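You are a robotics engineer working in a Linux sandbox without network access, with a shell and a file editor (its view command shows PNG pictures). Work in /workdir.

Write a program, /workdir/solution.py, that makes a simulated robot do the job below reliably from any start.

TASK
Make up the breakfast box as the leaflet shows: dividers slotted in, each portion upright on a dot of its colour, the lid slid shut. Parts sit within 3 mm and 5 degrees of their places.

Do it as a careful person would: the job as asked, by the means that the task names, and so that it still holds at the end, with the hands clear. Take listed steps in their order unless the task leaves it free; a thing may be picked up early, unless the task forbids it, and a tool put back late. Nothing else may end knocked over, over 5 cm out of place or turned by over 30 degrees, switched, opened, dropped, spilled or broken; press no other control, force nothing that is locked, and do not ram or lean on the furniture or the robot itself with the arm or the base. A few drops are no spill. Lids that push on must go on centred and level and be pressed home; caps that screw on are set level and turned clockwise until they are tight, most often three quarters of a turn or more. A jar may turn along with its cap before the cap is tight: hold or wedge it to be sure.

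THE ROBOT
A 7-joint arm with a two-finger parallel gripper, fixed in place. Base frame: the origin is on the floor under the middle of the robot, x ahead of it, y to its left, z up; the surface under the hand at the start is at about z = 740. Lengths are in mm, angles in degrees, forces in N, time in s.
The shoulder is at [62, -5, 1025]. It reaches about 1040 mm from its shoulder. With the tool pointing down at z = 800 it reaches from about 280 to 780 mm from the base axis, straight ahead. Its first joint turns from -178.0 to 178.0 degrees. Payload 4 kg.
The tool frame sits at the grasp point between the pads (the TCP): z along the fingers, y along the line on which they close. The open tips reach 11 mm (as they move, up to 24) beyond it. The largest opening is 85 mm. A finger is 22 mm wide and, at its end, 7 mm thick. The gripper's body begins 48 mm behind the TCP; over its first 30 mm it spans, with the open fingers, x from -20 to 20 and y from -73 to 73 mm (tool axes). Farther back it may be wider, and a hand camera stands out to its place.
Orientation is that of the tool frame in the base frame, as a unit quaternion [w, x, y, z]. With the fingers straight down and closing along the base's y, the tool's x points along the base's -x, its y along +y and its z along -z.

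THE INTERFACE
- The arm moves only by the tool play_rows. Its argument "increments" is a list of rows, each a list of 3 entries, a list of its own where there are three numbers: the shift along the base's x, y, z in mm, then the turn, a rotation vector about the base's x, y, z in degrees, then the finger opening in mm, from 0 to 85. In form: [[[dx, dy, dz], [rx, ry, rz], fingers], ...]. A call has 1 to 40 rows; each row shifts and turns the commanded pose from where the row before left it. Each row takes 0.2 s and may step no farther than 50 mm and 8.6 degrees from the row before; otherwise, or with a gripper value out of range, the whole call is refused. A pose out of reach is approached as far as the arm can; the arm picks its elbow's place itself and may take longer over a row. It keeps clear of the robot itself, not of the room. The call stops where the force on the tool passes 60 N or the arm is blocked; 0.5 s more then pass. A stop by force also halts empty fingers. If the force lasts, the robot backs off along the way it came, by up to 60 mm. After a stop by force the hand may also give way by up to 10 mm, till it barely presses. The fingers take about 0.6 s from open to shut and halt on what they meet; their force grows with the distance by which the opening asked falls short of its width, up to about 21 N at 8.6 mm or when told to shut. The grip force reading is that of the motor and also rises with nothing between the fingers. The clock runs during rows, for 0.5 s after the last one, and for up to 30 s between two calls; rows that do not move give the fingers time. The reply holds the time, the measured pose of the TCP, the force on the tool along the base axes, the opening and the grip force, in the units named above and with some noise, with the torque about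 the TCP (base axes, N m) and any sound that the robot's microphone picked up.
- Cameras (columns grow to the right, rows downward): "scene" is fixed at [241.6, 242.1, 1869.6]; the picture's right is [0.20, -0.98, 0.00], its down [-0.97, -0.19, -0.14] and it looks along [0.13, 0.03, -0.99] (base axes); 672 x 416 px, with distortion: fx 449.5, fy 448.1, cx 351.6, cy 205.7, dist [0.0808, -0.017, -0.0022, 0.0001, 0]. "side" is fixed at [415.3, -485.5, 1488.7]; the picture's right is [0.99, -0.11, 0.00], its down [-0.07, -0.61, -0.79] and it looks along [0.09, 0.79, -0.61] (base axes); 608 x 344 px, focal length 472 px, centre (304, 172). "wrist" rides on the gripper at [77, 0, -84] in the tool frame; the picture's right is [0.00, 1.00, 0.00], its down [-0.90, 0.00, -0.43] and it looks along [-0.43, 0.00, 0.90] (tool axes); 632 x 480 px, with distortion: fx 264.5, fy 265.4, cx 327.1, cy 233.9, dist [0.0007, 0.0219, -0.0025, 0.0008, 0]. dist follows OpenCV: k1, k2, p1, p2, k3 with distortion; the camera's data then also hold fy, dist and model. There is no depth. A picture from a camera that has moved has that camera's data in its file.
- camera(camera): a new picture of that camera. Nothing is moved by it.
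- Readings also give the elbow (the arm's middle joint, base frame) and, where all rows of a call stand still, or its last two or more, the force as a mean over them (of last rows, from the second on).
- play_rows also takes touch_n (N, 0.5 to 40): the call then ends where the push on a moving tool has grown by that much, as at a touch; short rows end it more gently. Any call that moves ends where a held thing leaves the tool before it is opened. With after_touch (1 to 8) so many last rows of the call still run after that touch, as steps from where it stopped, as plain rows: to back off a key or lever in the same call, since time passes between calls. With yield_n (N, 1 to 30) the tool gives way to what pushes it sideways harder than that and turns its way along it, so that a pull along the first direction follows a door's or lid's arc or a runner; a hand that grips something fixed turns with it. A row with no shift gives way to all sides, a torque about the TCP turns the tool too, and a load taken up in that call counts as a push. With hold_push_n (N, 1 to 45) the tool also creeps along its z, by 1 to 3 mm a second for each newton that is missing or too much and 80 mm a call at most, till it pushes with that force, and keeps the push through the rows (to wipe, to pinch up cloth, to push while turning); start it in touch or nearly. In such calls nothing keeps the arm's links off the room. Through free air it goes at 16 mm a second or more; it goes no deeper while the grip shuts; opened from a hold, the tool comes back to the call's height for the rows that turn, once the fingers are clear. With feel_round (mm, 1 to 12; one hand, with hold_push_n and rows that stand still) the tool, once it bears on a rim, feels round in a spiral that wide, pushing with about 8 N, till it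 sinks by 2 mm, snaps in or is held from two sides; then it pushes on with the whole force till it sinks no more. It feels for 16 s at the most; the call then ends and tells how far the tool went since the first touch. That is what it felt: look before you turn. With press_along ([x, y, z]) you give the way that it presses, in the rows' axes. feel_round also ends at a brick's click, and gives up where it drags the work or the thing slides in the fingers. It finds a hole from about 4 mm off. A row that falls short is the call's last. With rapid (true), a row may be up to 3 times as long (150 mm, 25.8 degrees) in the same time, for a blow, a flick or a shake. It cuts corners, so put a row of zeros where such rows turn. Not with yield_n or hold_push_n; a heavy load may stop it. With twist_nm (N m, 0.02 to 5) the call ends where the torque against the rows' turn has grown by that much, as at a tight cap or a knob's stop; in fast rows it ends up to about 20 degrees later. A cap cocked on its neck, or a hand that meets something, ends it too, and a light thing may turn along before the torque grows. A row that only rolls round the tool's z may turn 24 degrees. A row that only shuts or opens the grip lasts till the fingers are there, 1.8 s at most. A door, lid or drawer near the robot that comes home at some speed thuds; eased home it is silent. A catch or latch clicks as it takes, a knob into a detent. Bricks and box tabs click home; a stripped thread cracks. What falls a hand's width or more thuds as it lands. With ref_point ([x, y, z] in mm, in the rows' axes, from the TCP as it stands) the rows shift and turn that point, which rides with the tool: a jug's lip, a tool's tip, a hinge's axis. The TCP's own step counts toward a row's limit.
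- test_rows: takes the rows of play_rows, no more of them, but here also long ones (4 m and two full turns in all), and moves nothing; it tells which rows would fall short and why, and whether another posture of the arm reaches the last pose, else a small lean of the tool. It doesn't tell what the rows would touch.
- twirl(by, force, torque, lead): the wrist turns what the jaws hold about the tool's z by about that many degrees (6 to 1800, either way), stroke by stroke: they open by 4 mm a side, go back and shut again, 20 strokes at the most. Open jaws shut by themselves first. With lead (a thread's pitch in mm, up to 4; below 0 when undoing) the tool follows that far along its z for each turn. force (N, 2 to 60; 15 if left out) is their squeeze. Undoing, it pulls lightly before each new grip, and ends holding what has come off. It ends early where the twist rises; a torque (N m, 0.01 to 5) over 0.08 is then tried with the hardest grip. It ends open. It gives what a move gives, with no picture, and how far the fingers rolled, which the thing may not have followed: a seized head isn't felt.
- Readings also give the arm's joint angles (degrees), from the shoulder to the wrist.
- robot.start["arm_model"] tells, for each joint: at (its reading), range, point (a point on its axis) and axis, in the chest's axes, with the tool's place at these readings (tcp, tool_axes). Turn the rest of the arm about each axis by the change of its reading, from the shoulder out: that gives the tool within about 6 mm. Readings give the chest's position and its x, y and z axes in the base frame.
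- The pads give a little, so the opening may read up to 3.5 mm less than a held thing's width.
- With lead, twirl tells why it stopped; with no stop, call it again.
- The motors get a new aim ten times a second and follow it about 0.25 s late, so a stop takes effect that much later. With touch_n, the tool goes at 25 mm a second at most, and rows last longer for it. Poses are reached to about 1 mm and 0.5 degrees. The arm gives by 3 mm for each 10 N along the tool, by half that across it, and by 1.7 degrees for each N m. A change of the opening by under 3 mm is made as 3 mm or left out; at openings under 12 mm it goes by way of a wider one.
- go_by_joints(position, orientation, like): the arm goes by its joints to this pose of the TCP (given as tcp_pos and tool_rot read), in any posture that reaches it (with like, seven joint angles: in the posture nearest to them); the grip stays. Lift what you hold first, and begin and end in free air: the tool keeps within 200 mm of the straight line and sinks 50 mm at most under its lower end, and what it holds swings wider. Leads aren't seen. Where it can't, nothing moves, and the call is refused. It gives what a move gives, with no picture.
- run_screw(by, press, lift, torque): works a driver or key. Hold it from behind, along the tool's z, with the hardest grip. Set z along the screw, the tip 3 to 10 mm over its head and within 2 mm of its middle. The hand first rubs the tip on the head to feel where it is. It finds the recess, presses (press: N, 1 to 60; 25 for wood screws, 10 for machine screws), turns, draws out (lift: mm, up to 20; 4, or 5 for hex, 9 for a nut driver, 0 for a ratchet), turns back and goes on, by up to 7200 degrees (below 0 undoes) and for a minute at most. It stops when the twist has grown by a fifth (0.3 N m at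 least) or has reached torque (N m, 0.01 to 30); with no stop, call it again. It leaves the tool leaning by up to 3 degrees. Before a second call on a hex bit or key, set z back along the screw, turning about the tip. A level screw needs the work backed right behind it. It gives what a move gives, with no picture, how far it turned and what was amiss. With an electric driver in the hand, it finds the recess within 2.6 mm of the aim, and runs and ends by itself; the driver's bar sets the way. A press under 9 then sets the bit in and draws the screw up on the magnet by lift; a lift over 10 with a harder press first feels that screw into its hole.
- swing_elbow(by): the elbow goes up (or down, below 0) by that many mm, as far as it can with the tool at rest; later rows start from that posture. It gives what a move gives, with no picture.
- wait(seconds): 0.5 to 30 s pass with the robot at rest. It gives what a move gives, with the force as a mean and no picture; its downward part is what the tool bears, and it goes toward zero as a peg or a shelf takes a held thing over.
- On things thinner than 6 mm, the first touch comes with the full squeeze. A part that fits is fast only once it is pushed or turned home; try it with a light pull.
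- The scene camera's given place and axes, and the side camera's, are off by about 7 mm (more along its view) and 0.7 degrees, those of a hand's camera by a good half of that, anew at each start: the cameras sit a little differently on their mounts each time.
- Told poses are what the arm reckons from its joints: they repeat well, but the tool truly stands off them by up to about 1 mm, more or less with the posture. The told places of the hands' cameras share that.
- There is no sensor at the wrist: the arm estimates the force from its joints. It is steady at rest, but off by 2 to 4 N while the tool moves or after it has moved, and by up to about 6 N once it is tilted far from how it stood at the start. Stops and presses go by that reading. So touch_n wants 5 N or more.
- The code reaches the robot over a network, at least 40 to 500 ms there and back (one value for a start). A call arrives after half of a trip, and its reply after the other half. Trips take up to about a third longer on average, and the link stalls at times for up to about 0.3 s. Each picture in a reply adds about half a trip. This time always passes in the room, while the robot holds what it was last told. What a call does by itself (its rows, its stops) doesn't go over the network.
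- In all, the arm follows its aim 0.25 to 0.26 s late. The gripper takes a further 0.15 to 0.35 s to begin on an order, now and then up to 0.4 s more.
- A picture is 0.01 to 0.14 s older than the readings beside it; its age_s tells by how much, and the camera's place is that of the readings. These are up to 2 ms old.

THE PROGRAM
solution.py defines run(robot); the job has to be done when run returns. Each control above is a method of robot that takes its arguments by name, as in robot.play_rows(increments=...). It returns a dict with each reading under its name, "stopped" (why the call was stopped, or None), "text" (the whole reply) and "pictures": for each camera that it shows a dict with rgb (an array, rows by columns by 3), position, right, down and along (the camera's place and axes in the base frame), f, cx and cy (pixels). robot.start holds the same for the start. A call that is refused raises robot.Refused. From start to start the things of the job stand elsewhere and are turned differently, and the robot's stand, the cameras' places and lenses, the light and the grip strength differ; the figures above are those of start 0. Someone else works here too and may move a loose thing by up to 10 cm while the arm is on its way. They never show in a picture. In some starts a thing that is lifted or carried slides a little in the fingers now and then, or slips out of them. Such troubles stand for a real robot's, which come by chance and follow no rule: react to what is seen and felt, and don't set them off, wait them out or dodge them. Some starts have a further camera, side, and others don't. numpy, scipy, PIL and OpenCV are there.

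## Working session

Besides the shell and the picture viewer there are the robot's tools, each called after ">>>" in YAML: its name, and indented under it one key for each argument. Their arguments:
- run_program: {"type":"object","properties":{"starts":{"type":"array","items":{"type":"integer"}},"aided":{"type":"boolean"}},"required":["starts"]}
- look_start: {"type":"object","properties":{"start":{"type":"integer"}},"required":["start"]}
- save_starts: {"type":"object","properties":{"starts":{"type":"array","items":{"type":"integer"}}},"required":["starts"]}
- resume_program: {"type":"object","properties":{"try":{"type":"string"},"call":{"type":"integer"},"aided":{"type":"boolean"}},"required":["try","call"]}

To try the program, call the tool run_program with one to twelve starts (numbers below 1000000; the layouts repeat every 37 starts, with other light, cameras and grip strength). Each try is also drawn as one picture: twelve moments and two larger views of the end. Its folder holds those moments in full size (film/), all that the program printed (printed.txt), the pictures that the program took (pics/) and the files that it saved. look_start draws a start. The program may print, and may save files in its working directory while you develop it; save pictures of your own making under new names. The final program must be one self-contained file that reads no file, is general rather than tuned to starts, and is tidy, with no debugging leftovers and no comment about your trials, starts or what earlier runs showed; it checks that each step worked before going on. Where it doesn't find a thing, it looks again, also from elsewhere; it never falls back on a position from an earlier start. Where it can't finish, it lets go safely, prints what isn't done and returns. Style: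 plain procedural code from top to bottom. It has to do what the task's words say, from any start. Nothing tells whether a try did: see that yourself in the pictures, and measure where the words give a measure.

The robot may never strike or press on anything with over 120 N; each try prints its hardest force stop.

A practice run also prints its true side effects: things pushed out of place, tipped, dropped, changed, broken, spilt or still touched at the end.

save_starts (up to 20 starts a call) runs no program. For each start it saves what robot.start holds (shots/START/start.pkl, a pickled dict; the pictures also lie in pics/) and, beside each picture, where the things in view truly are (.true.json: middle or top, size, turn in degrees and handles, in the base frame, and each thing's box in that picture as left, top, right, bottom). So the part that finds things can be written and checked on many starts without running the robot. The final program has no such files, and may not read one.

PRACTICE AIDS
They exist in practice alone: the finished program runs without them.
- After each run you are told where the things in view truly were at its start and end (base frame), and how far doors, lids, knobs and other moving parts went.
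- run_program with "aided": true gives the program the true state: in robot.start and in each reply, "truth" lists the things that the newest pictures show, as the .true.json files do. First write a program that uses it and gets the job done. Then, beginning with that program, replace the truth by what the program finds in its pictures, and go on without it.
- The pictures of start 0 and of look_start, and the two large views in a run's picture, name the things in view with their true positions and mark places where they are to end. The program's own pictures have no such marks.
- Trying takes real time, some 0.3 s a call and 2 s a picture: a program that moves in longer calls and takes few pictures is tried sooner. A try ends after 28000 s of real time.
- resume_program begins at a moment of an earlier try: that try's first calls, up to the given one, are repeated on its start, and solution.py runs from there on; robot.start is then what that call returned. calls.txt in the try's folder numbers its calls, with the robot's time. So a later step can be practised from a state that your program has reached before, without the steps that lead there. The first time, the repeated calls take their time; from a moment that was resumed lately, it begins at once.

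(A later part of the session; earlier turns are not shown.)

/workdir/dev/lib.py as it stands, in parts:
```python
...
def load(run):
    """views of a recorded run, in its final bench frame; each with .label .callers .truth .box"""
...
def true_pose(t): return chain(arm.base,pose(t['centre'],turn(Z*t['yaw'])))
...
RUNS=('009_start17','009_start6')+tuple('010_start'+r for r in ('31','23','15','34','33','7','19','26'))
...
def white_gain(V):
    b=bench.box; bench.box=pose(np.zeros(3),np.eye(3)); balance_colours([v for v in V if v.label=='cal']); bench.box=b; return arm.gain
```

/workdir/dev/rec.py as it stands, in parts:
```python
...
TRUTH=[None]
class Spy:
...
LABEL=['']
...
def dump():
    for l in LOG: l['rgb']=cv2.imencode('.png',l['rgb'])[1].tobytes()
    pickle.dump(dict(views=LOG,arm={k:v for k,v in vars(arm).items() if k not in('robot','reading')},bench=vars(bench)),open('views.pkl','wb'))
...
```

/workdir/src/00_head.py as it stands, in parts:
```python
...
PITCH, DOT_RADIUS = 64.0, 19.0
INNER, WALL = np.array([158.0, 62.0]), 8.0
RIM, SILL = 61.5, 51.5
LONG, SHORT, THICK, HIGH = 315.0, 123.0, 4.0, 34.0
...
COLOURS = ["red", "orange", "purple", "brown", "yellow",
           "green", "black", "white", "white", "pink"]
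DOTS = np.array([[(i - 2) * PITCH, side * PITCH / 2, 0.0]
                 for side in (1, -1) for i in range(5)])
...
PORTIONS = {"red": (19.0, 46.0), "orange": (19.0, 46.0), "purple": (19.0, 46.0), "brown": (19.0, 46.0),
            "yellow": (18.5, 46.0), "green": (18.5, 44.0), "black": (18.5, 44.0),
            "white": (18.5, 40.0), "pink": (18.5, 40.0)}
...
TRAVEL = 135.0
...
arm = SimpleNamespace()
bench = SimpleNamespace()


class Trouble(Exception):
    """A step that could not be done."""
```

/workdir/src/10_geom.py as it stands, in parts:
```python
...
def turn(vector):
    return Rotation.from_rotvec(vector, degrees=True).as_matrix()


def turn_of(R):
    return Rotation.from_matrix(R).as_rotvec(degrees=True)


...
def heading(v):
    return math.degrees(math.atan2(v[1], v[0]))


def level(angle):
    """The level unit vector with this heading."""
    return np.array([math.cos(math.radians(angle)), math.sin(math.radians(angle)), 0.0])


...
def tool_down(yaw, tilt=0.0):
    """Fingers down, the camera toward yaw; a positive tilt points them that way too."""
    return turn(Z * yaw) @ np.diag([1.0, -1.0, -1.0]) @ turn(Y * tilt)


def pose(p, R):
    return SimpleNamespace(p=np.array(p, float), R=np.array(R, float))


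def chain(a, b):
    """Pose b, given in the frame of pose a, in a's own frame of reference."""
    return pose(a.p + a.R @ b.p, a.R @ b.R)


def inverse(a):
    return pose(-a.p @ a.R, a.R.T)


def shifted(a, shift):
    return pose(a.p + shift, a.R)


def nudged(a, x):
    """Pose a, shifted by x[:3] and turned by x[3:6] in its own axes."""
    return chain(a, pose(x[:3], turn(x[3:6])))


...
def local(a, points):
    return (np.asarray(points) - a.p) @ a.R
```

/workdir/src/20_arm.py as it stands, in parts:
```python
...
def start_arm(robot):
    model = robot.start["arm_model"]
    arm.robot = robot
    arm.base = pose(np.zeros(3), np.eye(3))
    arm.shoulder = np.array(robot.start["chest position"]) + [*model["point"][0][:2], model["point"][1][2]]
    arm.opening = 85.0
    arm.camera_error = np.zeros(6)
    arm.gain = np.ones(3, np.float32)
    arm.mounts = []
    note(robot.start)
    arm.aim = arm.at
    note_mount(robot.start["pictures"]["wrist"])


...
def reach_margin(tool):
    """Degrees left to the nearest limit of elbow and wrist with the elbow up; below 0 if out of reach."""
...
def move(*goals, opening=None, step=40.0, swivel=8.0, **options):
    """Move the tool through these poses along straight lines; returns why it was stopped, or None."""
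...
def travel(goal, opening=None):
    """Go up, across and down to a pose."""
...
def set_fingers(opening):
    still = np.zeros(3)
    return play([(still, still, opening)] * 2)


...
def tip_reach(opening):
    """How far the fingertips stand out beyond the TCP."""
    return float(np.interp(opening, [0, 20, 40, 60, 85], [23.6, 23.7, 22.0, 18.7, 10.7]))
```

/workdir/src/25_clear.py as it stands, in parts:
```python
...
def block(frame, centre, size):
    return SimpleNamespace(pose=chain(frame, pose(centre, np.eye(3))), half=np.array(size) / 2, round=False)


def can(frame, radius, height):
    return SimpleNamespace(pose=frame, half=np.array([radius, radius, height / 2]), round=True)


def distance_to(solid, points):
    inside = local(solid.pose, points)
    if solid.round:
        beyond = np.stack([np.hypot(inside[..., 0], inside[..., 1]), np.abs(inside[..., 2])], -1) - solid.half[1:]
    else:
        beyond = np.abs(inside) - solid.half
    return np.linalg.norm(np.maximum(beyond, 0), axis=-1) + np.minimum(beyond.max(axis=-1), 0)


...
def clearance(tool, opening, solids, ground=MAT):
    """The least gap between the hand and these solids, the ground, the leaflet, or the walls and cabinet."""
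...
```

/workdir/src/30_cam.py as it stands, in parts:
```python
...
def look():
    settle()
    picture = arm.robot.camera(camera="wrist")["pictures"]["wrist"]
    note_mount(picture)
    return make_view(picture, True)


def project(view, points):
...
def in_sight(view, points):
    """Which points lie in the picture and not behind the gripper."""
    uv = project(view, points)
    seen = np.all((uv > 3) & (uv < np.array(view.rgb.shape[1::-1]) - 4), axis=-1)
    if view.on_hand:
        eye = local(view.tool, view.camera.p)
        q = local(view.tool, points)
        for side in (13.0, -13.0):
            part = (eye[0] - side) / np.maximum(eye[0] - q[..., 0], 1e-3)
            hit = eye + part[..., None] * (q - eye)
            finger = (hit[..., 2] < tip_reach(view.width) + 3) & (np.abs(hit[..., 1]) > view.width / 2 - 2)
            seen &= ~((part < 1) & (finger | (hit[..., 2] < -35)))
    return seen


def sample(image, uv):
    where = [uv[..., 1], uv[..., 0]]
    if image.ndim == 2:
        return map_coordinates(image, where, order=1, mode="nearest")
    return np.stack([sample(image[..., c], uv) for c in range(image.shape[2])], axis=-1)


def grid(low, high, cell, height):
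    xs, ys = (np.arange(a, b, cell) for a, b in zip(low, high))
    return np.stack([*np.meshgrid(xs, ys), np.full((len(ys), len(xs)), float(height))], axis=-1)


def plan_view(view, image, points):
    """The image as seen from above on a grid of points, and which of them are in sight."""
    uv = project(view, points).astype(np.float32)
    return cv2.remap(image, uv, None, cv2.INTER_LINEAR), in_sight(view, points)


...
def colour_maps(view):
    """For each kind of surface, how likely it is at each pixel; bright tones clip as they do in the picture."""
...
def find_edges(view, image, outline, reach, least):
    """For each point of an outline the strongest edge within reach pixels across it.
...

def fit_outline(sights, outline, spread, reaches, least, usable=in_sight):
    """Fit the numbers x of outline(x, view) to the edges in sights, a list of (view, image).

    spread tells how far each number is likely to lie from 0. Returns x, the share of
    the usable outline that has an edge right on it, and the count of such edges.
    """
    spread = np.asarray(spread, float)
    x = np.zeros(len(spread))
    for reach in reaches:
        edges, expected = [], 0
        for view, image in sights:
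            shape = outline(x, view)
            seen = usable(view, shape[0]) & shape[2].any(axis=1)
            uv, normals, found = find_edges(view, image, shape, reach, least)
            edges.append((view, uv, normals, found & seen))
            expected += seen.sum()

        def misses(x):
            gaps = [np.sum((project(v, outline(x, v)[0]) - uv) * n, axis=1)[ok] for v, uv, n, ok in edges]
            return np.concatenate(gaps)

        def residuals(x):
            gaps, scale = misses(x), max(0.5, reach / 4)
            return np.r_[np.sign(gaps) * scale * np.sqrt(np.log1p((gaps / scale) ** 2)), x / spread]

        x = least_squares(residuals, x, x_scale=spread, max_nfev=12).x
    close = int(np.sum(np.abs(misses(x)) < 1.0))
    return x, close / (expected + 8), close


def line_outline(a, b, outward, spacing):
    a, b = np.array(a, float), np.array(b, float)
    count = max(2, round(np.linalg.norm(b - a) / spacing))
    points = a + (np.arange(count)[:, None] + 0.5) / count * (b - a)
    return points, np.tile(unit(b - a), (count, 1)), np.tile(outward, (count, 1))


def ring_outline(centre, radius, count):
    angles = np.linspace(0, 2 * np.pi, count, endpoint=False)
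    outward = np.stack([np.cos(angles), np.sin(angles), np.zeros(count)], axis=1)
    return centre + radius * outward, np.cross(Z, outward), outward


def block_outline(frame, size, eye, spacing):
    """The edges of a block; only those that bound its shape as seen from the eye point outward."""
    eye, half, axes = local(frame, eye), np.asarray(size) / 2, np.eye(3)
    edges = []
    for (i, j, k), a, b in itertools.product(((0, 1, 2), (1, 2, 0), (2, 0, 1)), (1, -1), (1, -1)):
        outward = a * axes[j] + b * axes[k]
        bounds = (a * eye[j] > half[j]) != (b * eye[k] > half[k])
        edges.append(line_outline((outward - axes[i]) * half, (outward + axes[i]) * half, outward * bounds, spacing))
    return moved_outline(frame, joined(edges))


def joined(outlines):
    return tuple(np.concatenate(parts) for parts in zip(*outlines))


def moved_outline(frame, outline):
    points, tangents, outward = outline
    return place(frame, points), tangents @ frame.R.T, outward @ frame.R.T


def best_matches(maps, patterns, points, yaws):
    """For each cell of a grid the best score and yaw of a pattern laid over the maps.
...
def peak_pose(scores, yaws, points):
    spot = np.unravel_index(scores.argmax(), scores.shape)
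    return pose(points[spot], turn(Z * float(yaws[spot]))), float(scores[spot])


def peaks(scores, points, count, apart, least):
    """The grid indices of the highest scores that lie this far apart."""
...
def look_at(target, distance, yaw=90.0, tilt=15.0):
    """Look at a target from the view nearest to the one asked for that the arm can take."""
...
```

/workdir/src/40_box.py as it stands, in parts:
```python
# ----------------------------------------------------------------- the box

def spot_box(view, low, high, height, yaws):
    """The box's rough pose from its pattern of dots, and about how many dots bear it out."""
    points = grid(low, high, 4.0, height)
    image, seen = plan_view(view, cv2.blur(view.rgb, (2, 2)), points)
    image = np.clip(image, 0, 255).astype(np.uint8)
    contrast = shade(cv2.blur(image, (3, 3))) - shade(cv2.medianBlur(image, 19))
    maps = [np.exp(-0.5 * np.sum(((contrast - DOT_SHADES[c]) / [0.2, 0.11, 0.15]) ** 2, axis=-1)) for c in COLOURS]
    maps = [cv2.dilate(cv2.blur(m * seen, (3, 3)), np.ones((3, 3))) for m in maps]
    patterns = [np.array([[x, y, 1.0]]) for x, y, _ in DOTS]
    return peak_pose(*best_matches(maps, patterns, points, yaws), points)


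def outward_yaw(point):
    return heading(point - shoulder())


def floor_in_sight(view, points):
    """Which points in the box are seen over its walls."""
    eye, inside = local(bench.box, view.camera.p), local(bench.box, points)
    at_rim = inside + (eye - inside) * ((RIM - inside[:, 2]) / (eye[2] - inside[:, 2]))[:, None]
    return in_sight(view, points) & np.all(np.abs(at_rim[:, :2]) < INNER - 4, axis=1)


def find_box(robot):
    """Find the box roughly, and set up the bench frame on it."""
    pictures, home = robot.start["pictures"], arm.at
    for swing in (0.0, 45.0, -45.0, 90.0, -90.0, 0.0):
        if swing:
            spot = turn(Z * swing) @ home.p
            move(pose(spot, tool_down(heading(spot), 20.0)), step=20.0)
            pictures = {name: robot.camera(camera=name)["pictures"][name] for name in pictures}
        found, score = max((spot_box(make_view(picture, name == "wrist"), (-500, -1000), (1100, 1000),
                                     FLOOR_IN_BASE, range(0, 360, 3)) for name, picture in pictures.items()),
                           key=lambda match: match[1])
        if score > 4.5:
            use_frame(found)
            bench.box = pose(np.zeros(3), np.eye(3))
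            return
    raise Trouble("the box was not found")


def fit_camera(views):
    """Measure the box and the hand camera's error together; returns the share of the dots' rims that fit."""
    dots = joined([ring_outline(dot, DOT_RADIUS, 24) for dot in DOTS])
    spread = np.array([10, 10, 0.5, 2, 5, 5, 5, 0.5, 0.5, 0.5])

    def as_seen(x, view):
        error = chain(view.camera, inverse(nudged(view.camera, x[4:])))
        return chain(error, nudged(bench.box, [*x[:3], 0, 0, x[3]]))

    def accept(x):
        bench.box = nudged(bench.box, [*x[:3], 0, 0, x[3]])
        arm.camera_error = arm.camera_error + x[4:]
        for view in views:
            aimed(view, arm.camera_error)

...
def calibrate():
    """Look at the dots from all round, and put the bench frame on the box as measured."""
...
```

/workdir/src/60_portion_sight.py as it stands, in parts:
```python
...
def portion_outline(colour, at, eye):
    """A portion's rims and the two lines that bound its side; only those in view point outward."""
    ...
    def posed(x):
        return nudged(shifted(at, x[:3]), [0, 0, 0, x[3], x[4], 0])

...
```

View /workdir/v/a.png

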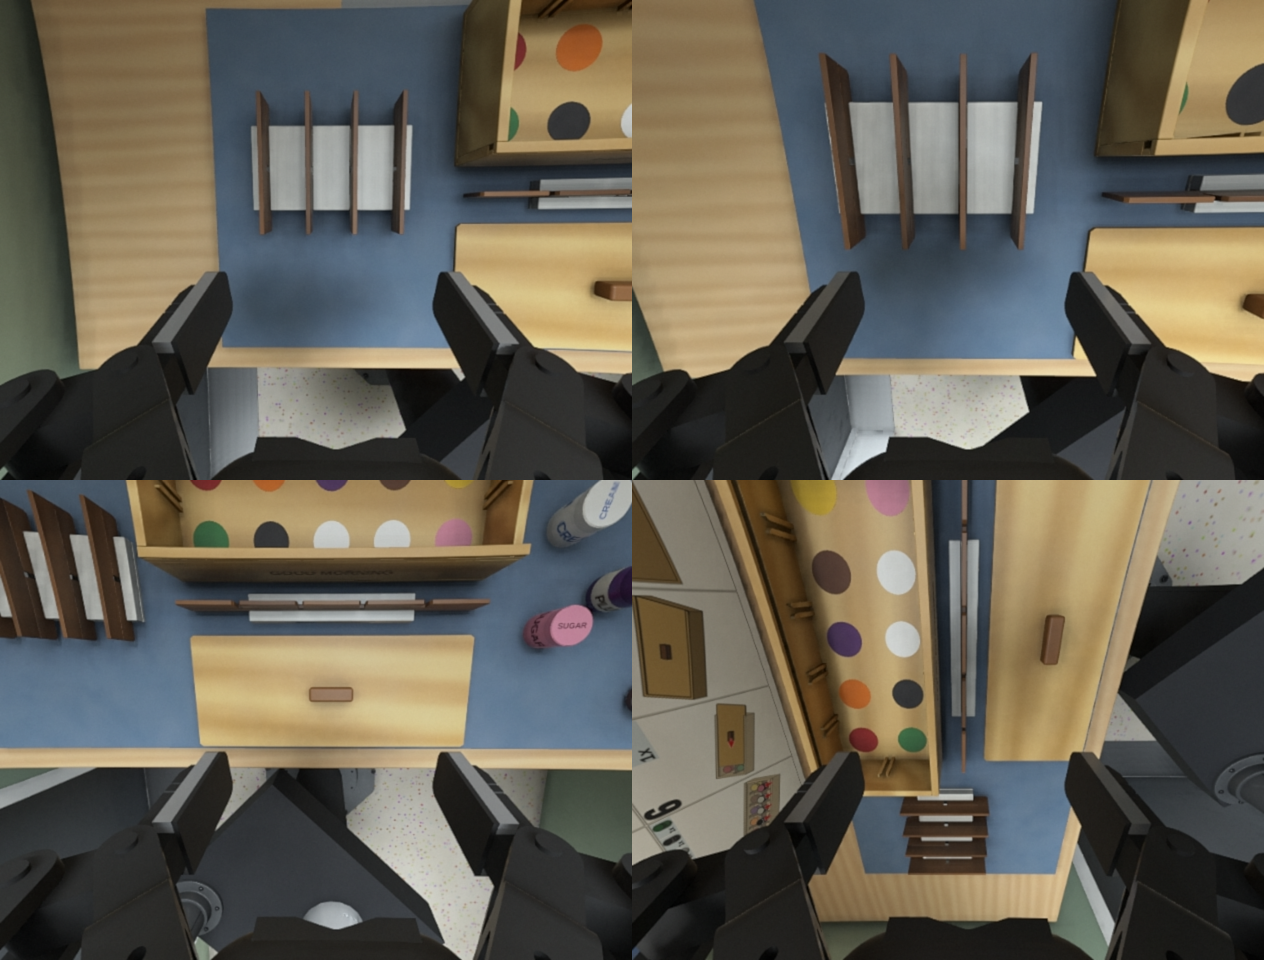

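```bash
cd /workdir; python3 - <<'E'
import re
p='src/30_cam.py'; s=open(p).read()
s=s.replace("for side in (13.0, -13.0):","for side in np.linspace(-13.0, 13.0, 5):")
s=s.replace('''def sample(image, uv):''','''def seen_past(solids):
    """A test like in_sight that also leaves out what these solids hide."""
    def usable(view, points):
        seen = in_sight(view, points)
        for solid in solids:
            eye = local(solid.pose, view.camera.p)
            span = local(solid.pose, points) - eye + 1e-6
            near, far = (-solid.half - 1 - eye) / span, (solid.half + 1 - eye) / span
            enter, leave = np.minimum(near, far).max(axis=-1), np.maximum(near, far).min(axis=-1)
            seen &= (enter > leave) | (enter > 1) | (leave < 0)
        return seen
    return usable


def sample(image, uv):''')
open(p,'w').write(s)
p='src/40_box.py'; s=open(p).read()
s+='''def box_walls():
    (length, width), middle = INNER + WALL / 2, RIM / 2
    return [block(bench.box, (0, width, middle), (2 * length + WALL, WALL, RIM)),
            block(bench.box, (0, -width, middle), (2 * length + WALL, WALL, RIM)),
            block(bench.box, (-length, 0, middle), (WALL, 2 * width, RIM)),
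            block(bench.box, (length, 0, SILL / 2), (WALL, 2 * width, SILL))]


def rim_outline():
    """The inner and outer edges of the box's rim."""
    edges = []
    for side, (more, out) in itertools.product((1, -1), ((0.0, -1), (WALL, 1))):
        (x, y), end = INNER + more, SILL if side > 0 else RIM
        edges.append(line_outline((2 - x, side * y, RIM), (x - 8, side * y, RIM), Y * side * out, 5.0))
        edges.append(line_outline((side * x, 6 - y, end), (side * x, y - 6, end), X * side * out, 3.0))
    return joined(edges)


def on_ground(at, x):
    return nudged(at, [x[0], x[1], 0, 0, 0, x[2]])


def fit_box(views, at, reaches, hiding=()):
    rim = rim_outline()
    x, share, _ = fit_outline([(view, view.rgb[..., 0]) for view in views],
                              lambda x, view: moved_outline(on_ground(at, x), rim),
                              [3, 3, 1], reaches, 3.0, seen_past(hiding))
    return on_ground(at, x), share


'''
open(p,'w').write(s)
E
cd dev; cat > t16.py <<'E'
from lib import *
import time
I=pose(np.zeros(3),np.eye(3))
for r in RUNS[2:]:
    V=load(r); bench.box=I
    out=[]
    for v in V:
        if v.on_hand and v.label in('cal','long'):
            t=time.time()
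            b,sh=fit_box([v],on_ground(I,[2,-2,0.7]),(6,3,2))
            out.append(f'{b.p[0]:5.1f}{b.p[1]:5.1f}{heading(b.R[:,0]):5.1f} {sh:.2f}')
    print(r[4:],'|'.join(out),round(time.time()-t,2))
ims=[]
for r in ('010_start31','010_start33','010_start7'):
    V=load(r); arm.gain=white_gain(V); row=[]
    for v in V:
        if v.label in('short','long'):
            m=colour_maps(v)
            row.append(cv2.resize(np.dstack([m['black'],m['wood']*0.5,m['brown']])*255,None,fx=.55,fy=.55,interpolation=cv2.INTER_AREA))
    ims.append(np.hstack(row))
cv2.imwrite('/workdir/v/a.png',np.vstack(ims))
E
python3 t16.py
```

```text
start31  -0.1  0.2  0.0 0.96| -0.7 -0.1 -0.0 0.84| -0.1 -0.3  0.1 0.96|  0.0  0.1 -0.0 0.95| -0.5 -0.0 -0.1 0.91|  0.1 -0.1 -0.1 0.96|  0.1  0.4 -0.0 0.88| -1.1  0.4  0.0 0.92 0.02
start23  -0.1 -0.1 -0.0 0.97| -0.2  0.2 -0.0 0.97| -0.2 -0.1  0.1 0.95| -0.1  0.1  0.0 0.97|  0.2  0.0 -0.1 0.95| -0.2  0.0 -0.1 0.96| -0.6  0.2  0.0 0.90| -0.9  0.4 -0.0 0.96 0.02
start15   0.0  0.2  0.1 0.98| -0.0 -0.1 -0.1 0.97|  1.0  0.5 -0.0 0.96| -0.5  0.0  0.1 0.91|  0.1 -0.2 -0.0 0.95| -0.1  0.0 -0.1 0.96|  1.8  0.5  0.1 0.89|  1.8 -1.0 -0.0 0.91 0.02
start34  -0.2  0.0 -0.0 0.97| -0.4  0.0  0.0 0.96|  0.2 -0.0  0.0 0.97|  0.2  0.0  0.0 0.96|  0.1  0.2 -0.1 0.97| -0.2  0.0 -0.0 0.96| -0.2  0.3  0.0 0.89| -0.4  0.2 -0.0 0.91 0.01
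start33  -0.1  0.0  0.0 0.86|  0.1 -0.2  0.1 0.89|  0.3  0.0  0.0 0.95|  0.4  0.1  0.1 0.89| -0.4 -0.3  0.0 0.80| -0.3 -0.4 -0.0 0.94|  0.3 -0.1 -0.0 0.78|  1.0 -0.6  0.0 0.59 0.02
start7  -0.1  0.1 -0.0 0.97|  0.1  0.0 -0.0 0.97| -0.1 -0.1  0.0 0.97| -0.3 -0.1  0.0 0.85| -0.0 -0.2 -0.1 0.92| -0.1 -0.1 -0.0 0.97| -0.5  0.1  0.0 0.91|  0.0 -0.1 -0.1 0.93 0.02
start19  -0.1  0.0 -0.0 0.98| -0.3  0.2 -0.0 0.97| -0.1 -0.1  0.1 0.96| -0.3  0.2  0.0 0.95| -0.1 -0.1 -0.1 0.95|  0.1  0.0 -0.1 0.96| -0.4  0.3  0.0 0.90| -0.4 -0.2 -0.0 0.92 0.01
start26  -0.1 -0.0 -0.0 0.94| -0.4  0.1 -0.0 0.97| -0.0 -0.0  0.1 0.97| -0.2  0.0 -0.1 0.87| -0.0 -0.3 -0.1 0.96|  0.1  0.0 -0.0 0.97| -0.3  0.5 -0.0 0.90| -0.2  0.6 -0.1 0.90 0.02[ WARN:0@4.703] global loadsave.cpp:1063 imwrite_ Unsupported depth image for selected encoder is fallbacked to CV_8U.
```

View /workdir/v/a.png

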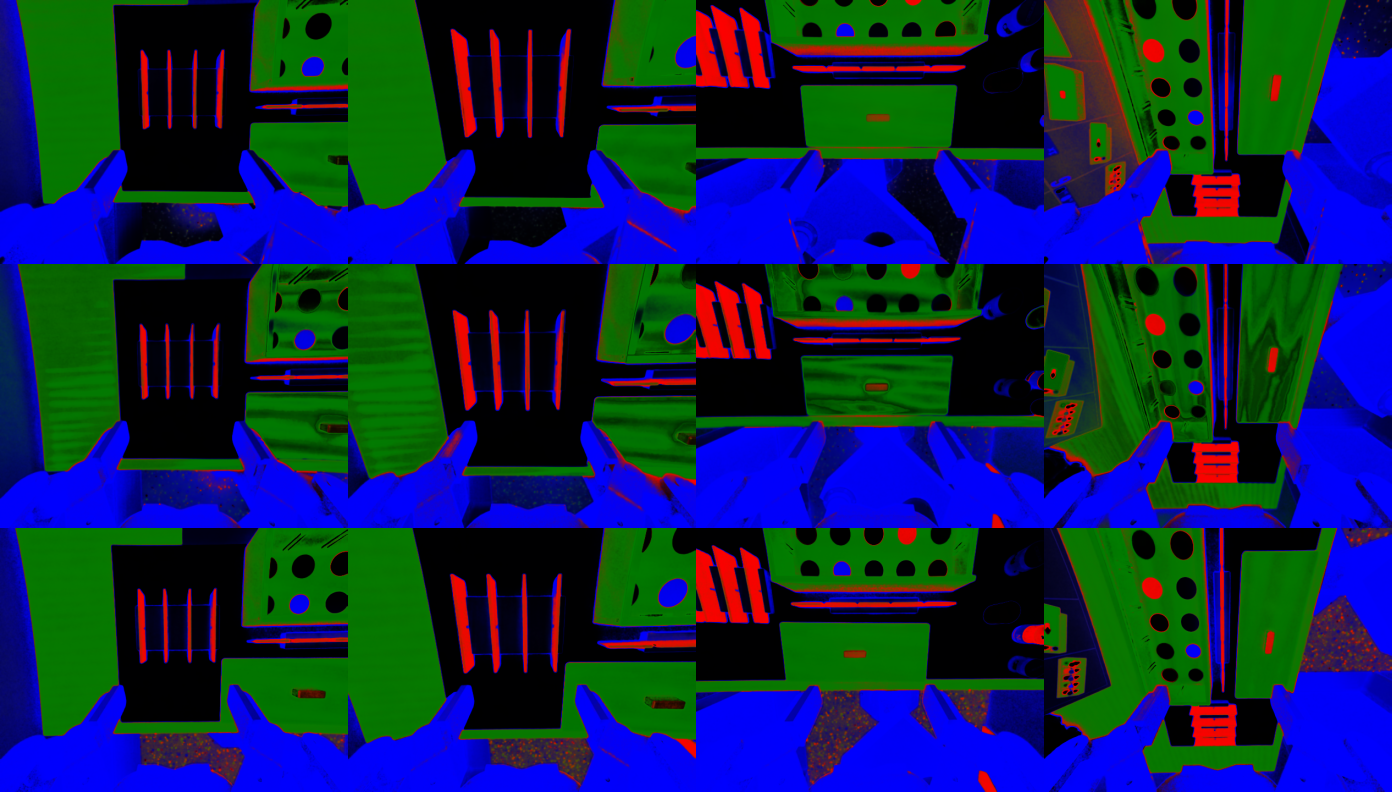

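```bash
cd /workdir; cat > src/50_dividers.py <<'E'
# ------------------------------------------------------------ the dividers

def fit_block(views, size, at, spread, reaches, hiding=()):
    """Fit a block to the edges in the views; spread is for its shift and turn in its own axes."""
    x, share, _ = fit_outline([(view, view.rgb) for view in views],
                              lambda x, view: block_outline(nudged(at, x), size, view.camera.p, 3.0),
                              spread, reaches, 2.5, seen_past(hiding))
    return nudged(at, x), share


def spot_dividers(views, length):
    """The poses of the dividers of this length that stand outside the box."""
    points = grid((-480, -280), (480, 100), 2.5, HIGH - 8)
    plans = [plan_view(view, colour_maps(view)["brown"], points) for view in views]
    walnut = np.min([np.where(seen, image, 1.0) for image, seen in plans], axis=0)
    walnut *= (sum(seen for _, seen in plans) > 0) & (distance_to(box_block(), points) > 4)
    along = np.linspace(6 - length / 2, length / 2 - 6, 16)
    pattern = np.array([(x, y, weight / 16) for x in along for y, weight in ((0, 1.0), (-12, -0.4), (12, -0.4))]
                       + [(side * (length / 2 + 8), 0, -0.15) for side in (1, -1)])
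    scores, yaws = best_matches([cv2.blur(walnut, (2, 2), anchor=(0, 0))], [pattern], points, np.arange(0, 180, 1.5))
    found = []
    for spot in peaks(scores, points, 8, 25.0, 0.3):
        at = pose([*points[spot][:2], HIGH / 2 - 2.5], turn(Z * float(yaws[spot])))
        at, share = fit_block(views, (length, THICK, HIGH), at, [4, 2, 1, 1, 0.3, 1], (5, 3, 2), [box_block()])
        print(scores[spot], share)
        if share > 0.5 and all(abs(local(other, at.p)[1]) > 10 for other in found):
            found.append(at)
    return found


E
python3 - <<'E'
p='/workdir/src/40_box.py'; s=open(p).read()
s=s.replace('''def box_walls():''','''def box_block():
    return block(bench.box, Z * RIM / 2, (*2 * (INNER + WALL), RIM))


def box_walls():''')
open(p,'w').write(s)
E
cd dev; cat > t17.py <<'E'
from lib import *
import time
I=pose(np.zeros(3),np.eye(3))
for r in RUNS[2:6]+RUNS[6:7]:
    V=load(r); bench.box=I; arm.gain=white_gain(V)
    T=[true_pose(t) for t in V[0].truth if 'divider' in t['name']]
    for lab,L in(('long',LONG),('short',SHORT)):
        t=time.time()
        F=spot_dividers([v for v in V if v.label==lab],L)
        for f in F:
            tt=min(T,key=lambda t:np.linalg.norm(t.p-f.p))
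            print(r[4:],lab,f.p,f.p-tt.p,turn_of(f.R),round(time.time()-t,1))
E
python3 t17.py
```

```text
0.8221848 0.7757847533632287
0.6410199 0.7023255813953488
0.622178 0.690677966101695
0.6039969 0.6442786069651741
0.54537815 0.6125
0.4534018 0.5751295336787565
0.44484386 0.5378151260504201
0.43565845 0.5208333333333334
start31 long [  0.28 -98.68  14.99] [-0.19  0.76  0.29] [ 1.11 -0.06 -0.01] 2.4
0.8980398 0.8258928571428571
0.8449534 0.9285714285714286
0.77608883 0.90625
0.6803204 0.7053571428571429
0.65802735 0.806282722513089
0.64686567 0.38392857142857145
0.6151836 0.49047619047619045
0.5805355 0.3287037037037037
start31 short [-353.49  -73.22   13.88] [-0.39  0.97 -0.82] [ 0.87  0.96 90.04] 2.2
start31 short [-311.16  -73.26   14.17] [-0.49  0.9  -0.53] [ 0.29  0.34 89.99] 2.2
start31 short [-226.68  -73.2    14.47] [-0.15  0.21 -0.24] [-0.84 -0.81 90.03] 2.2
start31 short [-269.11  -73.19   13.64] [-0.15  0.24 -1.07] [ 0.42  0.45 90.05] 2.2
start31 short [-95.45 -99.21  15.08] [-95.92   0.23   0.37] [-0.39  0.04  0.06] 2.2
0.81787795 0.8431372549019608
0.62318677 0.786697247706422
0.61416847 0.7833333333333333
0.5604036 0.7355769230769231
0.51897794 0.6583333333333333
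0.43734097 0.6725
0.4139331 0.5898520084566596
0.38330773 0.6470588235294118
start23 long [ -0.6  -99.06  14.8 ] [-0.27 -0.17  0.1 ] [ 0.02 -0.21 -0.04] 2.4
0.9170371 0.8348214285714286
0.86271834 0.7991071428571429
0.834717 0.9107142857142857
0.68978965 0.6875
0.6170277 0.7936507936507936
0.61460537 0.625
0.61075807 0.35267857142857145
0.5957709 0.5124378109452736
start23 short [-353.76  -72.15   14.12] [-0.67 -0.5  -0.58] [ 0.69  0.72 89.98] 2.1
start23 short [-311.56  -72.28   14.09] [-0.18  0.2  -0.61] [ 0.12  0.16 89.93] 2.1
start23 short [-227.13  -72.27   14.29] [ 0.1  -0.24 -0.41] [-0.8  -0.78 90.06] 2.1
start23 short [-269.25  -80.43   13.47] [ 0.4  -8.52 -1.23] [ 0.    0.02 89.93] 2.1
start23 short [-69.73 -98.55  14.1 ] [-69.4    0.34  -0.6 ] [-0.38  0.09 -0.55] 2.1
0.78577656 0.8654708520179372
0.6259479 0.7962962962962963
0.5881138 0.8185654008438819
0.5685034 0.698019801980198
0.5183578 0.6604166666666667
0.44002634 0.5578947368421052
0.42437202 0.42291666666666666
0.3957145 0.6394366197183099
start15 long [  5.91 -99.78  19.1 ] [ 5.38 -1.36  3.56] [ 0.27 -0.13  0.05] 2.5
0.8838776 0.8214285714285714
0.80667114 0.9196428571428571
0.75287145 0.6696428571428571
0.7092911 0.84375
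0.6704242 0.845360824742268
0.5957011 0.3080357142857143
0.58064854 0.5450236966824644
0.56585044 0.6339285714285714
start15 short [-352.57  -75.6    13.85] [ 0.    0.38 -1.7 ] [ 0.8   0.81 89.98] 2.1
start15 short [-225.7   -75.69   14.47] [ 1.02 -1.03 -1.07] [-1.12 -1.17 90.04] 2.1
start15 short [-268.4   -75.62   14.  ] [ 0.74 -0.52 -1.54] [ 1.11  1.12 89.92] 2.1
start15 short [-310.22  -75.71   14.17] [ 0.63  0.54 -1.37] [ 0.05  0.07 89.96] 2.1
start15 short [ -97.   -101.91   14.24] [-97.53  -3.49  -1.3 ] [-0.2   0.04 -0.36] 2.1
0.80515206 0.8333333333333334
0.60149825 0.775
0.5988354 0.773972602739726
0.5383067 0.7160194174757282
0.5351085 0.6833333333333333
0.4386863 0.6792929292929293
0.43016398 0.6645833333333333
0.41167325 0.6486486486486487
start34 long [  0.2  -99.02  14.76] [ 0.4  -0.16 -0.31] [ 0.23 -0.05  0.  ] 2.3
0.87780535 0.8303571428571429
0.842614 0.7589285714285714
0.79459333 0.9330357142857143
0.74071723 0.7321428571428571
0.66097516 0.6951871657754011
0.5942987 0.41517857142857145
0.5908898 0.71875
0.57628375 0.7368421052631579
start34 short [-353.61  -72.72   14.18] [-0.59 -0.32 -0.89] [ 0.87  0.87 89.93] 2.1
start34 short [-311.2   -77.76   15.02] [ 0.1  -4.62 -0.06] [ 0.13  0.12 89.93] 2.1
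start34 short [-226.89  -72.84   14.57] [ 0.26 -0.33 -0.51] [-0.8  -0.83 90.11] 2.1
start34 short [-269.32  -72.82   13.81] [ 0.26 -0.35 -1.26] [ 0.92  0.94 90.  ] 2.1
start34 short [-79.03 -98.83  14.59] [-78.84   0.02  -0.49] [-0.49  0.01 -0.07] 2.1
0.5966872 0.7336244541484717
0.47000587 0.6541666666666667
0.46183378 0.6474654377880185
0.41194773 0.5845410628019324
0.40899798 0.54375
0.36572522 0.4875
0.3334817 0.2751677852348993
0.318087 0.5304568527918782
start33 long [  0.19 -99.08  14.95] [0.88 0.17 0.05] [ 0.74 -0.03 -0.03] 2.3
0.88167524 0.7410714285714286
0.79566735 0.9017857142857143
0.69512796 0.7544642857142857
0.6380639 0.7604166666666666
0.6225886 0.36160714285714285
0.5767305 0.5803571428571429
0.567921 0.6428571428571429
0.56764776 0.6745283018867925
start33 short [-352.05  -73.82   12.42] [ 1.57  0.36 -2.48] [ 4.78  4.79 89.89] 2.2
start33 short [-311.31  -74.06   14.76] [ 0.59  0.7  -0.13] [ 0.45  0.45 89.98] 2.2
start33 short [-228.69  -72.55   13.96] [-0.94  1.24 -0.93] [-5.27 -5.24 89.86] 2.2
start33 short [ -80.04 -100.18   14.85] [-79.35  -0.92  -0.05] [-0.94  0.07 -0.43] 2.2
start33 short [-269.09  -73.87   14.41] [ 0.38  0.76 -0.48] [ 0.05  0.06 90.08] 2.2
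```

```bash
cd /workdir; python3 - <<'E'
p='src/30_cam.py'; s=open(p).read()
a=s.index('def fit_outline('); b=s.index('def line_outline(')
s=s[:a]+'''def sights_of(views, outline, usable=in_sight, channels=slice(3)):
    """What fit_outline needs of each view; outline(x, eye) gives points, tangents and outward directions."""
    return [(view, view.rgb[..., channels], outline, usable) for view in views]


def fit_outline(sights, spread, reaches, least=2.5):
    """Fit the numbers x of the sights' outlines to the edges in their pictures.

    spread tells how far each number is likely to lie from 0. Returns x and the share
    of the usable outline that has an edge right on it.
    """
    spread = np.asarray(spread, float)
    x = np.zeros(len(spread))
    for reach in reaches:
        edges, expected = [], 0
        for view, image, outline, usable in sights:
            shape = outline(x, view.camera.p)
            seen = usable(view, shape[0]) & shape[2].any(axis=1)
            uv, normals, found = find_edges(view, image, shape, reach, least)
            edges.append((view, outline, uv, normals, found & seen))
            expected += seen.sum()

        def misses(x):
            return np.concatenate([np.sum((project(view, outline(x, view.camera.p)[0]) - uv) * normals, axis=1)[ok]
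                                   for view, outline, uv, normals, ok in edges])

        def residuals(x):
            gaps, scale = misses(x), max(0.5, reach / 4)
            return np.r_[np.sign(gaps) * scale * np.sqrt(np.log1p((gaps / scale) ** 2)), x / spread]

        x = least_squares(residuals, x, x_scale=spread, max_nfev=12).x
    return x, np.sum(np.abs(misses(x)) < 1.0) / (expected + 8)


'''+s[b:]
s=s.replace('''        edges.append(line_outline((outward - axes[i]) * half, (outward + axes[i]) * half, outward * bounds, spacing))''',
'''        edges.append(line_outline((outward - axes[i]) * half, (outward + axes[i]) * half, outward * bounds,
                                  min(spacing, half[i] / 2)))''')
open(p,'w').write(s)

p='src/40_box.py'; s=open(p).read()
a=s.index('def floor_in_sight('); b=s.index('def find_box(')
s=s[:a]+s[b:]
s=s.replace('''    dots = joined([ring_outline(dot, DOT_RADIUS, 24) for dot in DOTS])
    spread = np.array([10, 10''','''    spread = np.array([10, 10''')
s=s.replace('''    def accept(x):''','''    def dots_in(view):
        return sights_of([view], lambda x, eye: moved_outline(as_seen(x, view), dots_outline()),
                         seen_past(box_walls(), 4.0))[0]

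    def accept(x):''')
s=s.replace('''        x, share, _ = fit_outline([(view, view.rgb) for view in views],
                                  lambda x, view: moved_outline(as_seen(x, view), dots),
                                  spread, reaches, 3.0, floor_in_sight)
''','''        x, share = fit_outline([dots_in(view) for view in views], spread, reaches, 3.0)
''')
a=s.index('def box_block(')
tail='''def on_ground(at, x):
    return nudged(at, [x[0], x[1], 0, 0, 0, x[2]])


def fit_box(views, at, reaches, hiding):
    """The box's pose fitted to its rim and to the dots that can be seen, and the share of them that fit."""
    bench.box = at
    rim = sights_of(views, lambda x, eye: moved_outline(on_ground(at, x), rim_outline()), seen_past(hiding), 0)
    dots = sights_of(views, lambda x, eye: moved_outline(on_ground(at, x), dots_outline()),
                     seen_past([*hiding, *box_solids()], 3.0))
    x, share = fit_outline(rim + dots, [3, 3, 1], reaches, 3.0)
    return on_ground(at, x), share


def spot_rim(view, near):
    """The box's rough pose from its rim alone, which shows as a light band."""
    points = grid(near.p[:2] - (320, 220), near.p[:2] + (320, 220), 2.0, RIM)
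    light, seen = plan_view(view, np.log(view.rgb[..., 0] + 6), points)
    band = np.clip(cv2.blur(light, (3, 3)) - cv2.blur(light, (7, 7)), -0.08, 0.08) * seen
    x, y = INNER + WALL / 2
    pattern = np.array([(along, side, 1.0) for along in np.linspace(-x, x, 28) for side in (y, -y)]
                       + [(-x, across, 1.5) for across in np.linspace(-y, y, 12)])
    found, _ = peak_pose(*best_matches([band], [pattern], points, heading(near.R[:, 0]) + np.arange(-35, 35.1)), points)
    return shifted(found, Z * (near.p[2] - RIM))


def track_box(view=None):
    """Measure the box, which stands loose, in this view; without one, or if it is not there, look for it."""
    known = bench.box
    if view:
        bench.box, share = fit_box([view], known, (6, 3, 2), held_solids(view.tool))
        if share > 0.6:
            return
    for distance, yaw, tilt in ((290.0, 0, 20), (380.0, 40, 25), (380.0, -40, 10)):
        view = look_at(known.p + Z * 30, distance, outward_yaw(known.p) + yaw, tilt)
        for start in (known, spot_rim(view, known)):
            bench.box, share = fit_box([view], start, (6, 3, 2), held_solids(view.tool))
            if share > 0.6:
                return
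    bench.box = known
    raise Trouble("the box was lost from sight")


'''
head='''# ----------------------------------------------------------------- the box

def divider_size(index):
    return np.array([SHORT if index else LONG, THICK, HIGH])


def divider_slot(index):
    """Where the long divider (0) and the short ones (1 to 4) belong."""
    if index == 0:
        return chain(bench.box, pose(Z * HIGH / 2, np.eye(3)))
    return chain(bench.box, pose([(index - 2.5) * PITCH, 0, HIGH / 2], turn(Z * 90)))


def box_block():
    return block(bench.box, Z * RIM / 2, (*2 * (INNER + WALL), RIM))


def box_walls():
    (length, width), middle = INNER + WALL / 2, RIM / 2
    return [block(bench.box, (0, width, middle), (2 * length + WALL, WALL, RIM)),
            block(bench.box, (0, -width, middle), (2 * length + WALL, WALL, RIM)),
            block(bench.box, (-length, 0, middle), (WALL, 2 * width, RIM)),
            block(bench.box, (length, 0, SILL / 2), (WALL, 2 * width, SILL))]


def box_solids():
    """The box's walls and what has been put into it."""
    dividers = [block(divider_slot(index), np.zeros(3), divider_size(index)) for index in range(bench.dividers)]
    portions = [can(chain(bench.box, pose(dot + Z * PORTIONS[colour][1] / 2, np.eye(3))), *PORTIONS[colour])
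                for dot, colour in zip(DOTS[:bench.packed], COLOURS)]
    return box_walls() + dividers + portions


@functools.lru_cache(maxsize=None)
def dots_outline():
    return joined([ring_outline(dot, DOT_RADIUS, 24) for dot in DOTS])


@functools.lru_cache(maxsize=None)
'''
ra=s.index('def rim_outline('); rb=s.index('def on_ground(')
rim=s[ra:rb]
body=s[s.index('def spot_box('):a]
open(p,'w').write(head+rim+body+tail)

p='src/30_cam.py'; s=open(p).read()
s=s.replace('def seen_past(solids):','def seen_past(solids, margin=1.0):').replace('(-solid.half - 1 - eye) / span, (solid.half + 1 - eye) / span','(-solid.half - margin - eye) / span, (solid.half + margin - eye) / span')
open(p,'w').write(s)

p='src/60_portion_sight.py'; s=open(p).read()
s=s.replace('''    x, share, _ = fit_outline([(view, view.rgb) for view in views],
                              lambda x, view: portion_outline(colour, posed(x), view.camera.p),
                              spread, reaches, 2.5, usable)
''','''    x, share = fit_outline(sights_of(views, lambda x, eye: portion_outline(colour, posed(x), eye), usable),
                           spread, reaches)
''')
open(p,'w').write(s)

p='src/00_head.py'; s=open(p).read()
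s=s.replace('''bench = SimpleNamespace()
''','''bench = SimpleNamespace(dividers=0, packed=0)
''')
open(p,'w').write(s)

p='src/20_arm.py'; s=open(p).read()
s=s.replace('''    arm.mounts = []
''','''    arm.mounts = []
    arm.held = None
''')
open(p,'w').write(s)

p='src/25_clear.py'; s=open(p).read()
s=s.replace('''def distance_to(''','''def held_solids(tool):
    """What the hand holds, with the tool at this pose."""
    if arm.held is None:
        return []
    return [SimpleNamespace(pose=chain(tool, arm.held.pose), half=arm.held.half, round=arm.held.round)]


def distance_to(''')
s+='''def reachable(tool):
    """Whether the arm can take this pose and also go straight up from it to travel."""
    above = shifted(tool, Z * max(0.0, TRAVEL - tool.p[2]))
    return min(reach_margin(tool), reach_margin(above)) > 0 and clearance(above, 85.0, []) > 5


'''
open(p,'w').write(s)
E
cat > src/50_dividers.py <<'E'
# ------------------------------------------------------------ the dividers

def fit_block(views, size, at, spread, reaches, hiding=()):
    """Fit a block to the edges in the views; spread is for its shift and turn in its own axes."""
    sights = sights_of(views, lambda x, eye: block_outline(nudged(at, x), size, eye, 4.0), seen_past(hiding))
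    x, share = fit_outline(sights, spread, reaches)
    return nudged(at, x), share


def spot_divider(views, size):
    """The pose of a divider of this size that stands outside the box, or None."""
    points = grid((-480, -280), (480, 100), 2.5, HIGH - 5)
    plans = [plan_view(view, colour_maps(view)["brown"], points) for view in views]
    walnut = np.min([np.where(seen, image, 1.0) for image, seen in plans], axis=0)
    walnut *= (sum(seen for _, seen in plans) > 0) & (distance_to(box_block(), points) > 4)
    end = size[0] / 2
    pattern = np.array([(x, y, weight / 16) for x in np.linspace(4 - end, end - 4, 16)
                        for y, weight in ((0, 0.8), (-12, -0.3), (12, -0.3))]
                       + [(side * (end + more), 0, -0.02 * np.sign(more)) for side in (1, -1)
                          for more in (-10, -7, -4.5, -2, 2, 4.5, 7, 10)])
    at, score = peak_pose(*best_matches([cv2.GaussianBlur(walnut, (0, 0), 0.6)], [pattern], points,
                                        np.arange(0, 180, 1.0)), points)
    at, share = fit_block(views, size, shifted(at, Z * (2.5 - HIGH / 2)), [4, 2, 1, 0.3, 0.3, 1], (6, 3, 2), [box_block()])
    debug("divider", score, share)
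    return at if score > 0.35 and share > 0.5 else None


def find_divider(index):
    racks = [(0, -110), (-290, -70)]
    for x, y in [racks[index > 0], racks[index == 0], (280, -100), (-200, -180), racks[index > 0]]:
        views = [look_at((x - 20, y - 20, 20), 300.0, 90.0, 18.0), look_at((x + 20, y, 20), 270.0, 70.0, 15.0)]
        at = spot_divider(views, divider_size(index))
        if at:
            return at
    raise Trouble("no divider was found")


def divider_grip(at, slot):
    """The tool's pose on a divider's top edge, such that the arm can take it there and at its slot."""
    for tilt, yaw in itertools.product(range(0, 45, 5), (0.0, 180.0)):
        R = tool_down(yaw, tilt)
        grip = pose(-17.0 * level(yaw) + Z * (HIGH / 2 - 12.0) - R[:, 2] * tip_reach(THICK), R)
        if all(reachable(chain(frame, grip)) for frame in (at, slot)):
            return grip
    raise Trouble("the divider is out of reach")


def take_divider(index):
    size, slot = divider_size(index), divider_slot(index)
    at = find_divider(index)
    if at.R[:, 0] @ slot.R[:, 0] < 0:
        at = nudged(at, [0, 0, 0, 0, 0, 180])
    at = pose(at.p, turn(Z * heading(at.R[:, 0])))
    grip = divider_grip(at, slot)
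    travel(shifted(chain(at, grip), Z * 50))
    seen, share = fit_block([look()], size, at, [2, 2, 0.3, 0.01, 0.01, 0.5], (6, 3, 2), [box_block()])
    debug("hover", share, local(at, seen.p))
    if share < 0.5:
        raise Trouble("the divider is no longer where it was")
    tool = chain(seen, grip)
    move(shifted(tool, Z * 30), opening=14.0)
    set_fingers(14.0)
    if move(tool, step=5.0, touch_n=8.0):
        raise Trouble("the fingers met something beside the divider")
    set_fingers(0.0)
    arm.held = block(inverse(grip), np.zeros(3), size)
    debug("gripped", arm.width, arm.reading["grasp_force"])
    move(shifted(tool, Z * 25), step=6.0)


def measure_held_divider(view):
    seen, share = fit_block([view], 2 * arm.held.half, chain(view.tool, arm.held.pose),
                            [3, 0.5, 0.5, 0.1, 0.5, 0.3], (8, 4, 2))
    debug("held", share, local(chain(view.tool, arm.held.pose), seen.p), turn_of(seen.R.T @ view.tool.R @ arm.held.pose.R))
    if share < 0.4:
        raise Trouble("the divider is not in the hand")
    arm.held.pose = chain(inverse(view.tool), seen)


def tool_for(at):
    """The tool's pose that brings the held thing to this pose."""
    return chain(at, inverse(arm.held.pose))


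def slot_divider(index):
    """Bring a divider in askew, square it between the walls and lower it into its slots."""
    take_divider(index)
    skew = 25.0 if index else 15.0

    def over_slot(height, yaw):
        return tool_for(nudged(divider_slot(index), [0, 0, height, 0, 0, yaw]))

    skew = max((skew, -skew), key=lambda yaw: reach_margin(over_slot(80, yaw)))
    travel(over_slot(80, skew))
    view = look()
    measure_held_divider(view)
    track_box(view)
    debug("box", bench.box.p, heading(bench.box.R[:, 0]))
    travel(over_slot(80, skew))
    if move(over_slot(43, skew), step=5.0, touch_n=8.0):
        raise Trouble("the divider met the box's rim")
    move(over_slot(43, skew / 2), over_slot(43, 0), swivel=2.5)
    debug("square", arm.force)
    stopped = move(over_slot(-1.5, 0), step=3.0, touch_n=10.0)
    debug("down", stopped, arm.force, local(divider_slot(index), chain(arm.at, arm.held.pose).p))
    set_fingers(14.0)
    arm.held = None
    move(shifted(arm.aim, Z * 25), step=8.0)
    bench.dividers += 1


E
cat >> dev/rec.py <<'E'
def debug(*a):
    print(LABEL[0],*[round(float(x),2) if isinstance(x,(float,np.floating)) else (x[:90] if isinstance(x,str) else x) for x in a])
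def truths(word):
    return [(true_pose(t),t) for t in TRUTH[0] or [] if word in t['name']]
E
cat > dev/d2.py <<'E'
def run(robot):
    robot=Spy(robot)
    try:
        start_arm(robot)
        find_box(robot)
        LABEL[0]='cal'; calibrate()
        for i in range(5):
            LABEL[0]=f'd{i}'
            slot_divider(i)
        LABEL[0]='end'
        track_box()
        debug(bench.box.p,heading(bench.box.R[:,0]))
        for p,t in truths('divider'): debug(local(bench.box,p.p),t['tilt'])
    finally:
        dump()
E
cat >> dev/lib.py <<'E'
def debug(*a): print(*[round(float(x),2) if isinstance(x,(float,np.floating)) else x for x in a])
E
cd dev; cat > t17.py <<'E'
from lib import *
import time
I=pose(np.zeros(3),np.eye(3))
for r in RUNS[2:]:
    V=load(r); bench.box=I; arm.gain=white_gain(V); arm.held=None
    T=[true_pose(t) for t in V[0].truth if 'divider' in t['name']]
    for lab,L in(('long',0),('short',1)):
        t=time.time()
        f=spot_divider([v for v in V if v.label==lab],divider_size(L))
        tt=min(T,key=lambda t:np.linalg.norm(t.p-f.p))
        print(r[4:],lab,f.p,f.p-tt.p,turn_of(f.R),round(time.time()-t,1))
    v=[v for v in V if v.label=='cal'][0]; t=time.time()
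    b=spot_rim(v,on_ground(I,[60,40,12])); print('rim',b.p,heading(b.R[:,0]),round(time.time()-t,1)); b,sh=fit_box([v],b,(6,3,2),[]); print(b.p,sh)
E
python3 t17.py; cd ..; ./build.sh dev/rec.py dev/d2.py
```

```text
divider 0.65 0.72
start31 long [  0.56 -98.65  14.7 ] [ 0.1   0.79 -0.  ] [ 0.62 -0.05 -0.  ] 0.8
divider 0.79 0.77
start31 short [-353.31  -73.2    13.8 ] [-0.21  1.   -0.91] [ 0.09  0.23 90.09] 0.7
rim [-2. -2.  0.] 0.0 0.1
[-0.04  0.21  0.  ] 0.9756838905775076
divider 0.65 0.85
start23 long [  0.45 -99.04  14.55] [ 0.78 -0.15 -0.15] [-0.01 -0.19 -0.03] 0.7
divider 0.8 0.85
start23 short [-353.66  -72.09   13.88] [-0.56 -0.45 -0.82] [ 0.07  0.13 90.  ] 0.7
rim [0. 0. 0.] 1.0 0.1
[-0.06 -0.12  0.  ] 0.9829984544049459
divider 0.7 0.79
start15 long [  5.28 -99.63  17.85] [ 4.75 -1.21  2.3 ] [ 0.15 -0.1   0.07] 0.7
divider 0.77 0.82
start15 short [-352.41  -75.56   13.92] [ 0.16  0.43 -1.62] [ 0.04  0.08 90.  ] 0.7
rim [-2.  2.  0.] 0.0 0.1
[-0.01  0.17  0.  ] 0.985981308411215
divider 0.64 0.84
start34 long [  0.97 -98.97  14.48] [ 1.17 -0.11 -0.59] [ 0.09 -0.02  0.01] 0.7
divider 0.77 0.84
start34 short [-353.46  -72.69   13.97] [-0.44 -0.29 -1.11] [ 0.14  0.18 89.94] 0.6
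rim [-2. -2.  0.] 0.0 0.1
[-0.18  0.06  0.  ] 0.9787234042553191
divider 0.51 0.72
start33 long [  1.46 -99.03  14.45] [ 2.15  0.22 -0.44] [ 0.38 -0.08 -0.02] 0.7
divider 0.79 0.84
start33 short [-353.47  -73.95   13.98] [ 0.14  0.24 -0.91] [ 0.24  0.23 90.  ] 0.7
rim [0. 0. 0.] 0.0 0.1
[-0.11  0.17  0.  ] 0.9331306990881459
divider 0.67 0.78
start7 long [  1.43 -99.17  15.22] [1.2  0.44 0.51] [ 0.1  -0.11 -0.04] 0.7
divider 0.81 0.82
start7 short [-353.31  -72.75   13.84] [-0.71  0.53 -0.87] [ 0.07  0.14 90.01] 0.7
rim [0. 0. 0.] 1.0 0.1
[-0.1   0.15  0.  ] 0.9831546707503829
divider 0.67 0.71
start19 long [  1.78 -98.98  15.59] [ 1.32 -0.32  0.96] [ 0.31 -0.09 -0.  ] 0.7
divider 0.78 0.84
start19 short [-353.32  -72.82   13.69] [-0.95 -0.68 -0.94] [ 0.14  0.18 89.98] 0.7
rim [-2.  0.  0.] 0.0 0.1
[-0.11  0.04  0.  ] 0.9845679012345679
divider 0.61 0.9
start26 long [  1.6  -98.71  15.07] [ 1.22 -0.19  0.9 ] [-0.03 -0.11 -0.02] 0.8
divider 0.77 0.83
start26 short [-353.33  -72.55   13.88] [-0.19  0.12 -0.28] [ 0.18  0.21 89.97] 0.7
rim [-2.  0.  0.] 0.0 0.1
[-0.1  -0.01  0.  ] 0.9617737003058104
```

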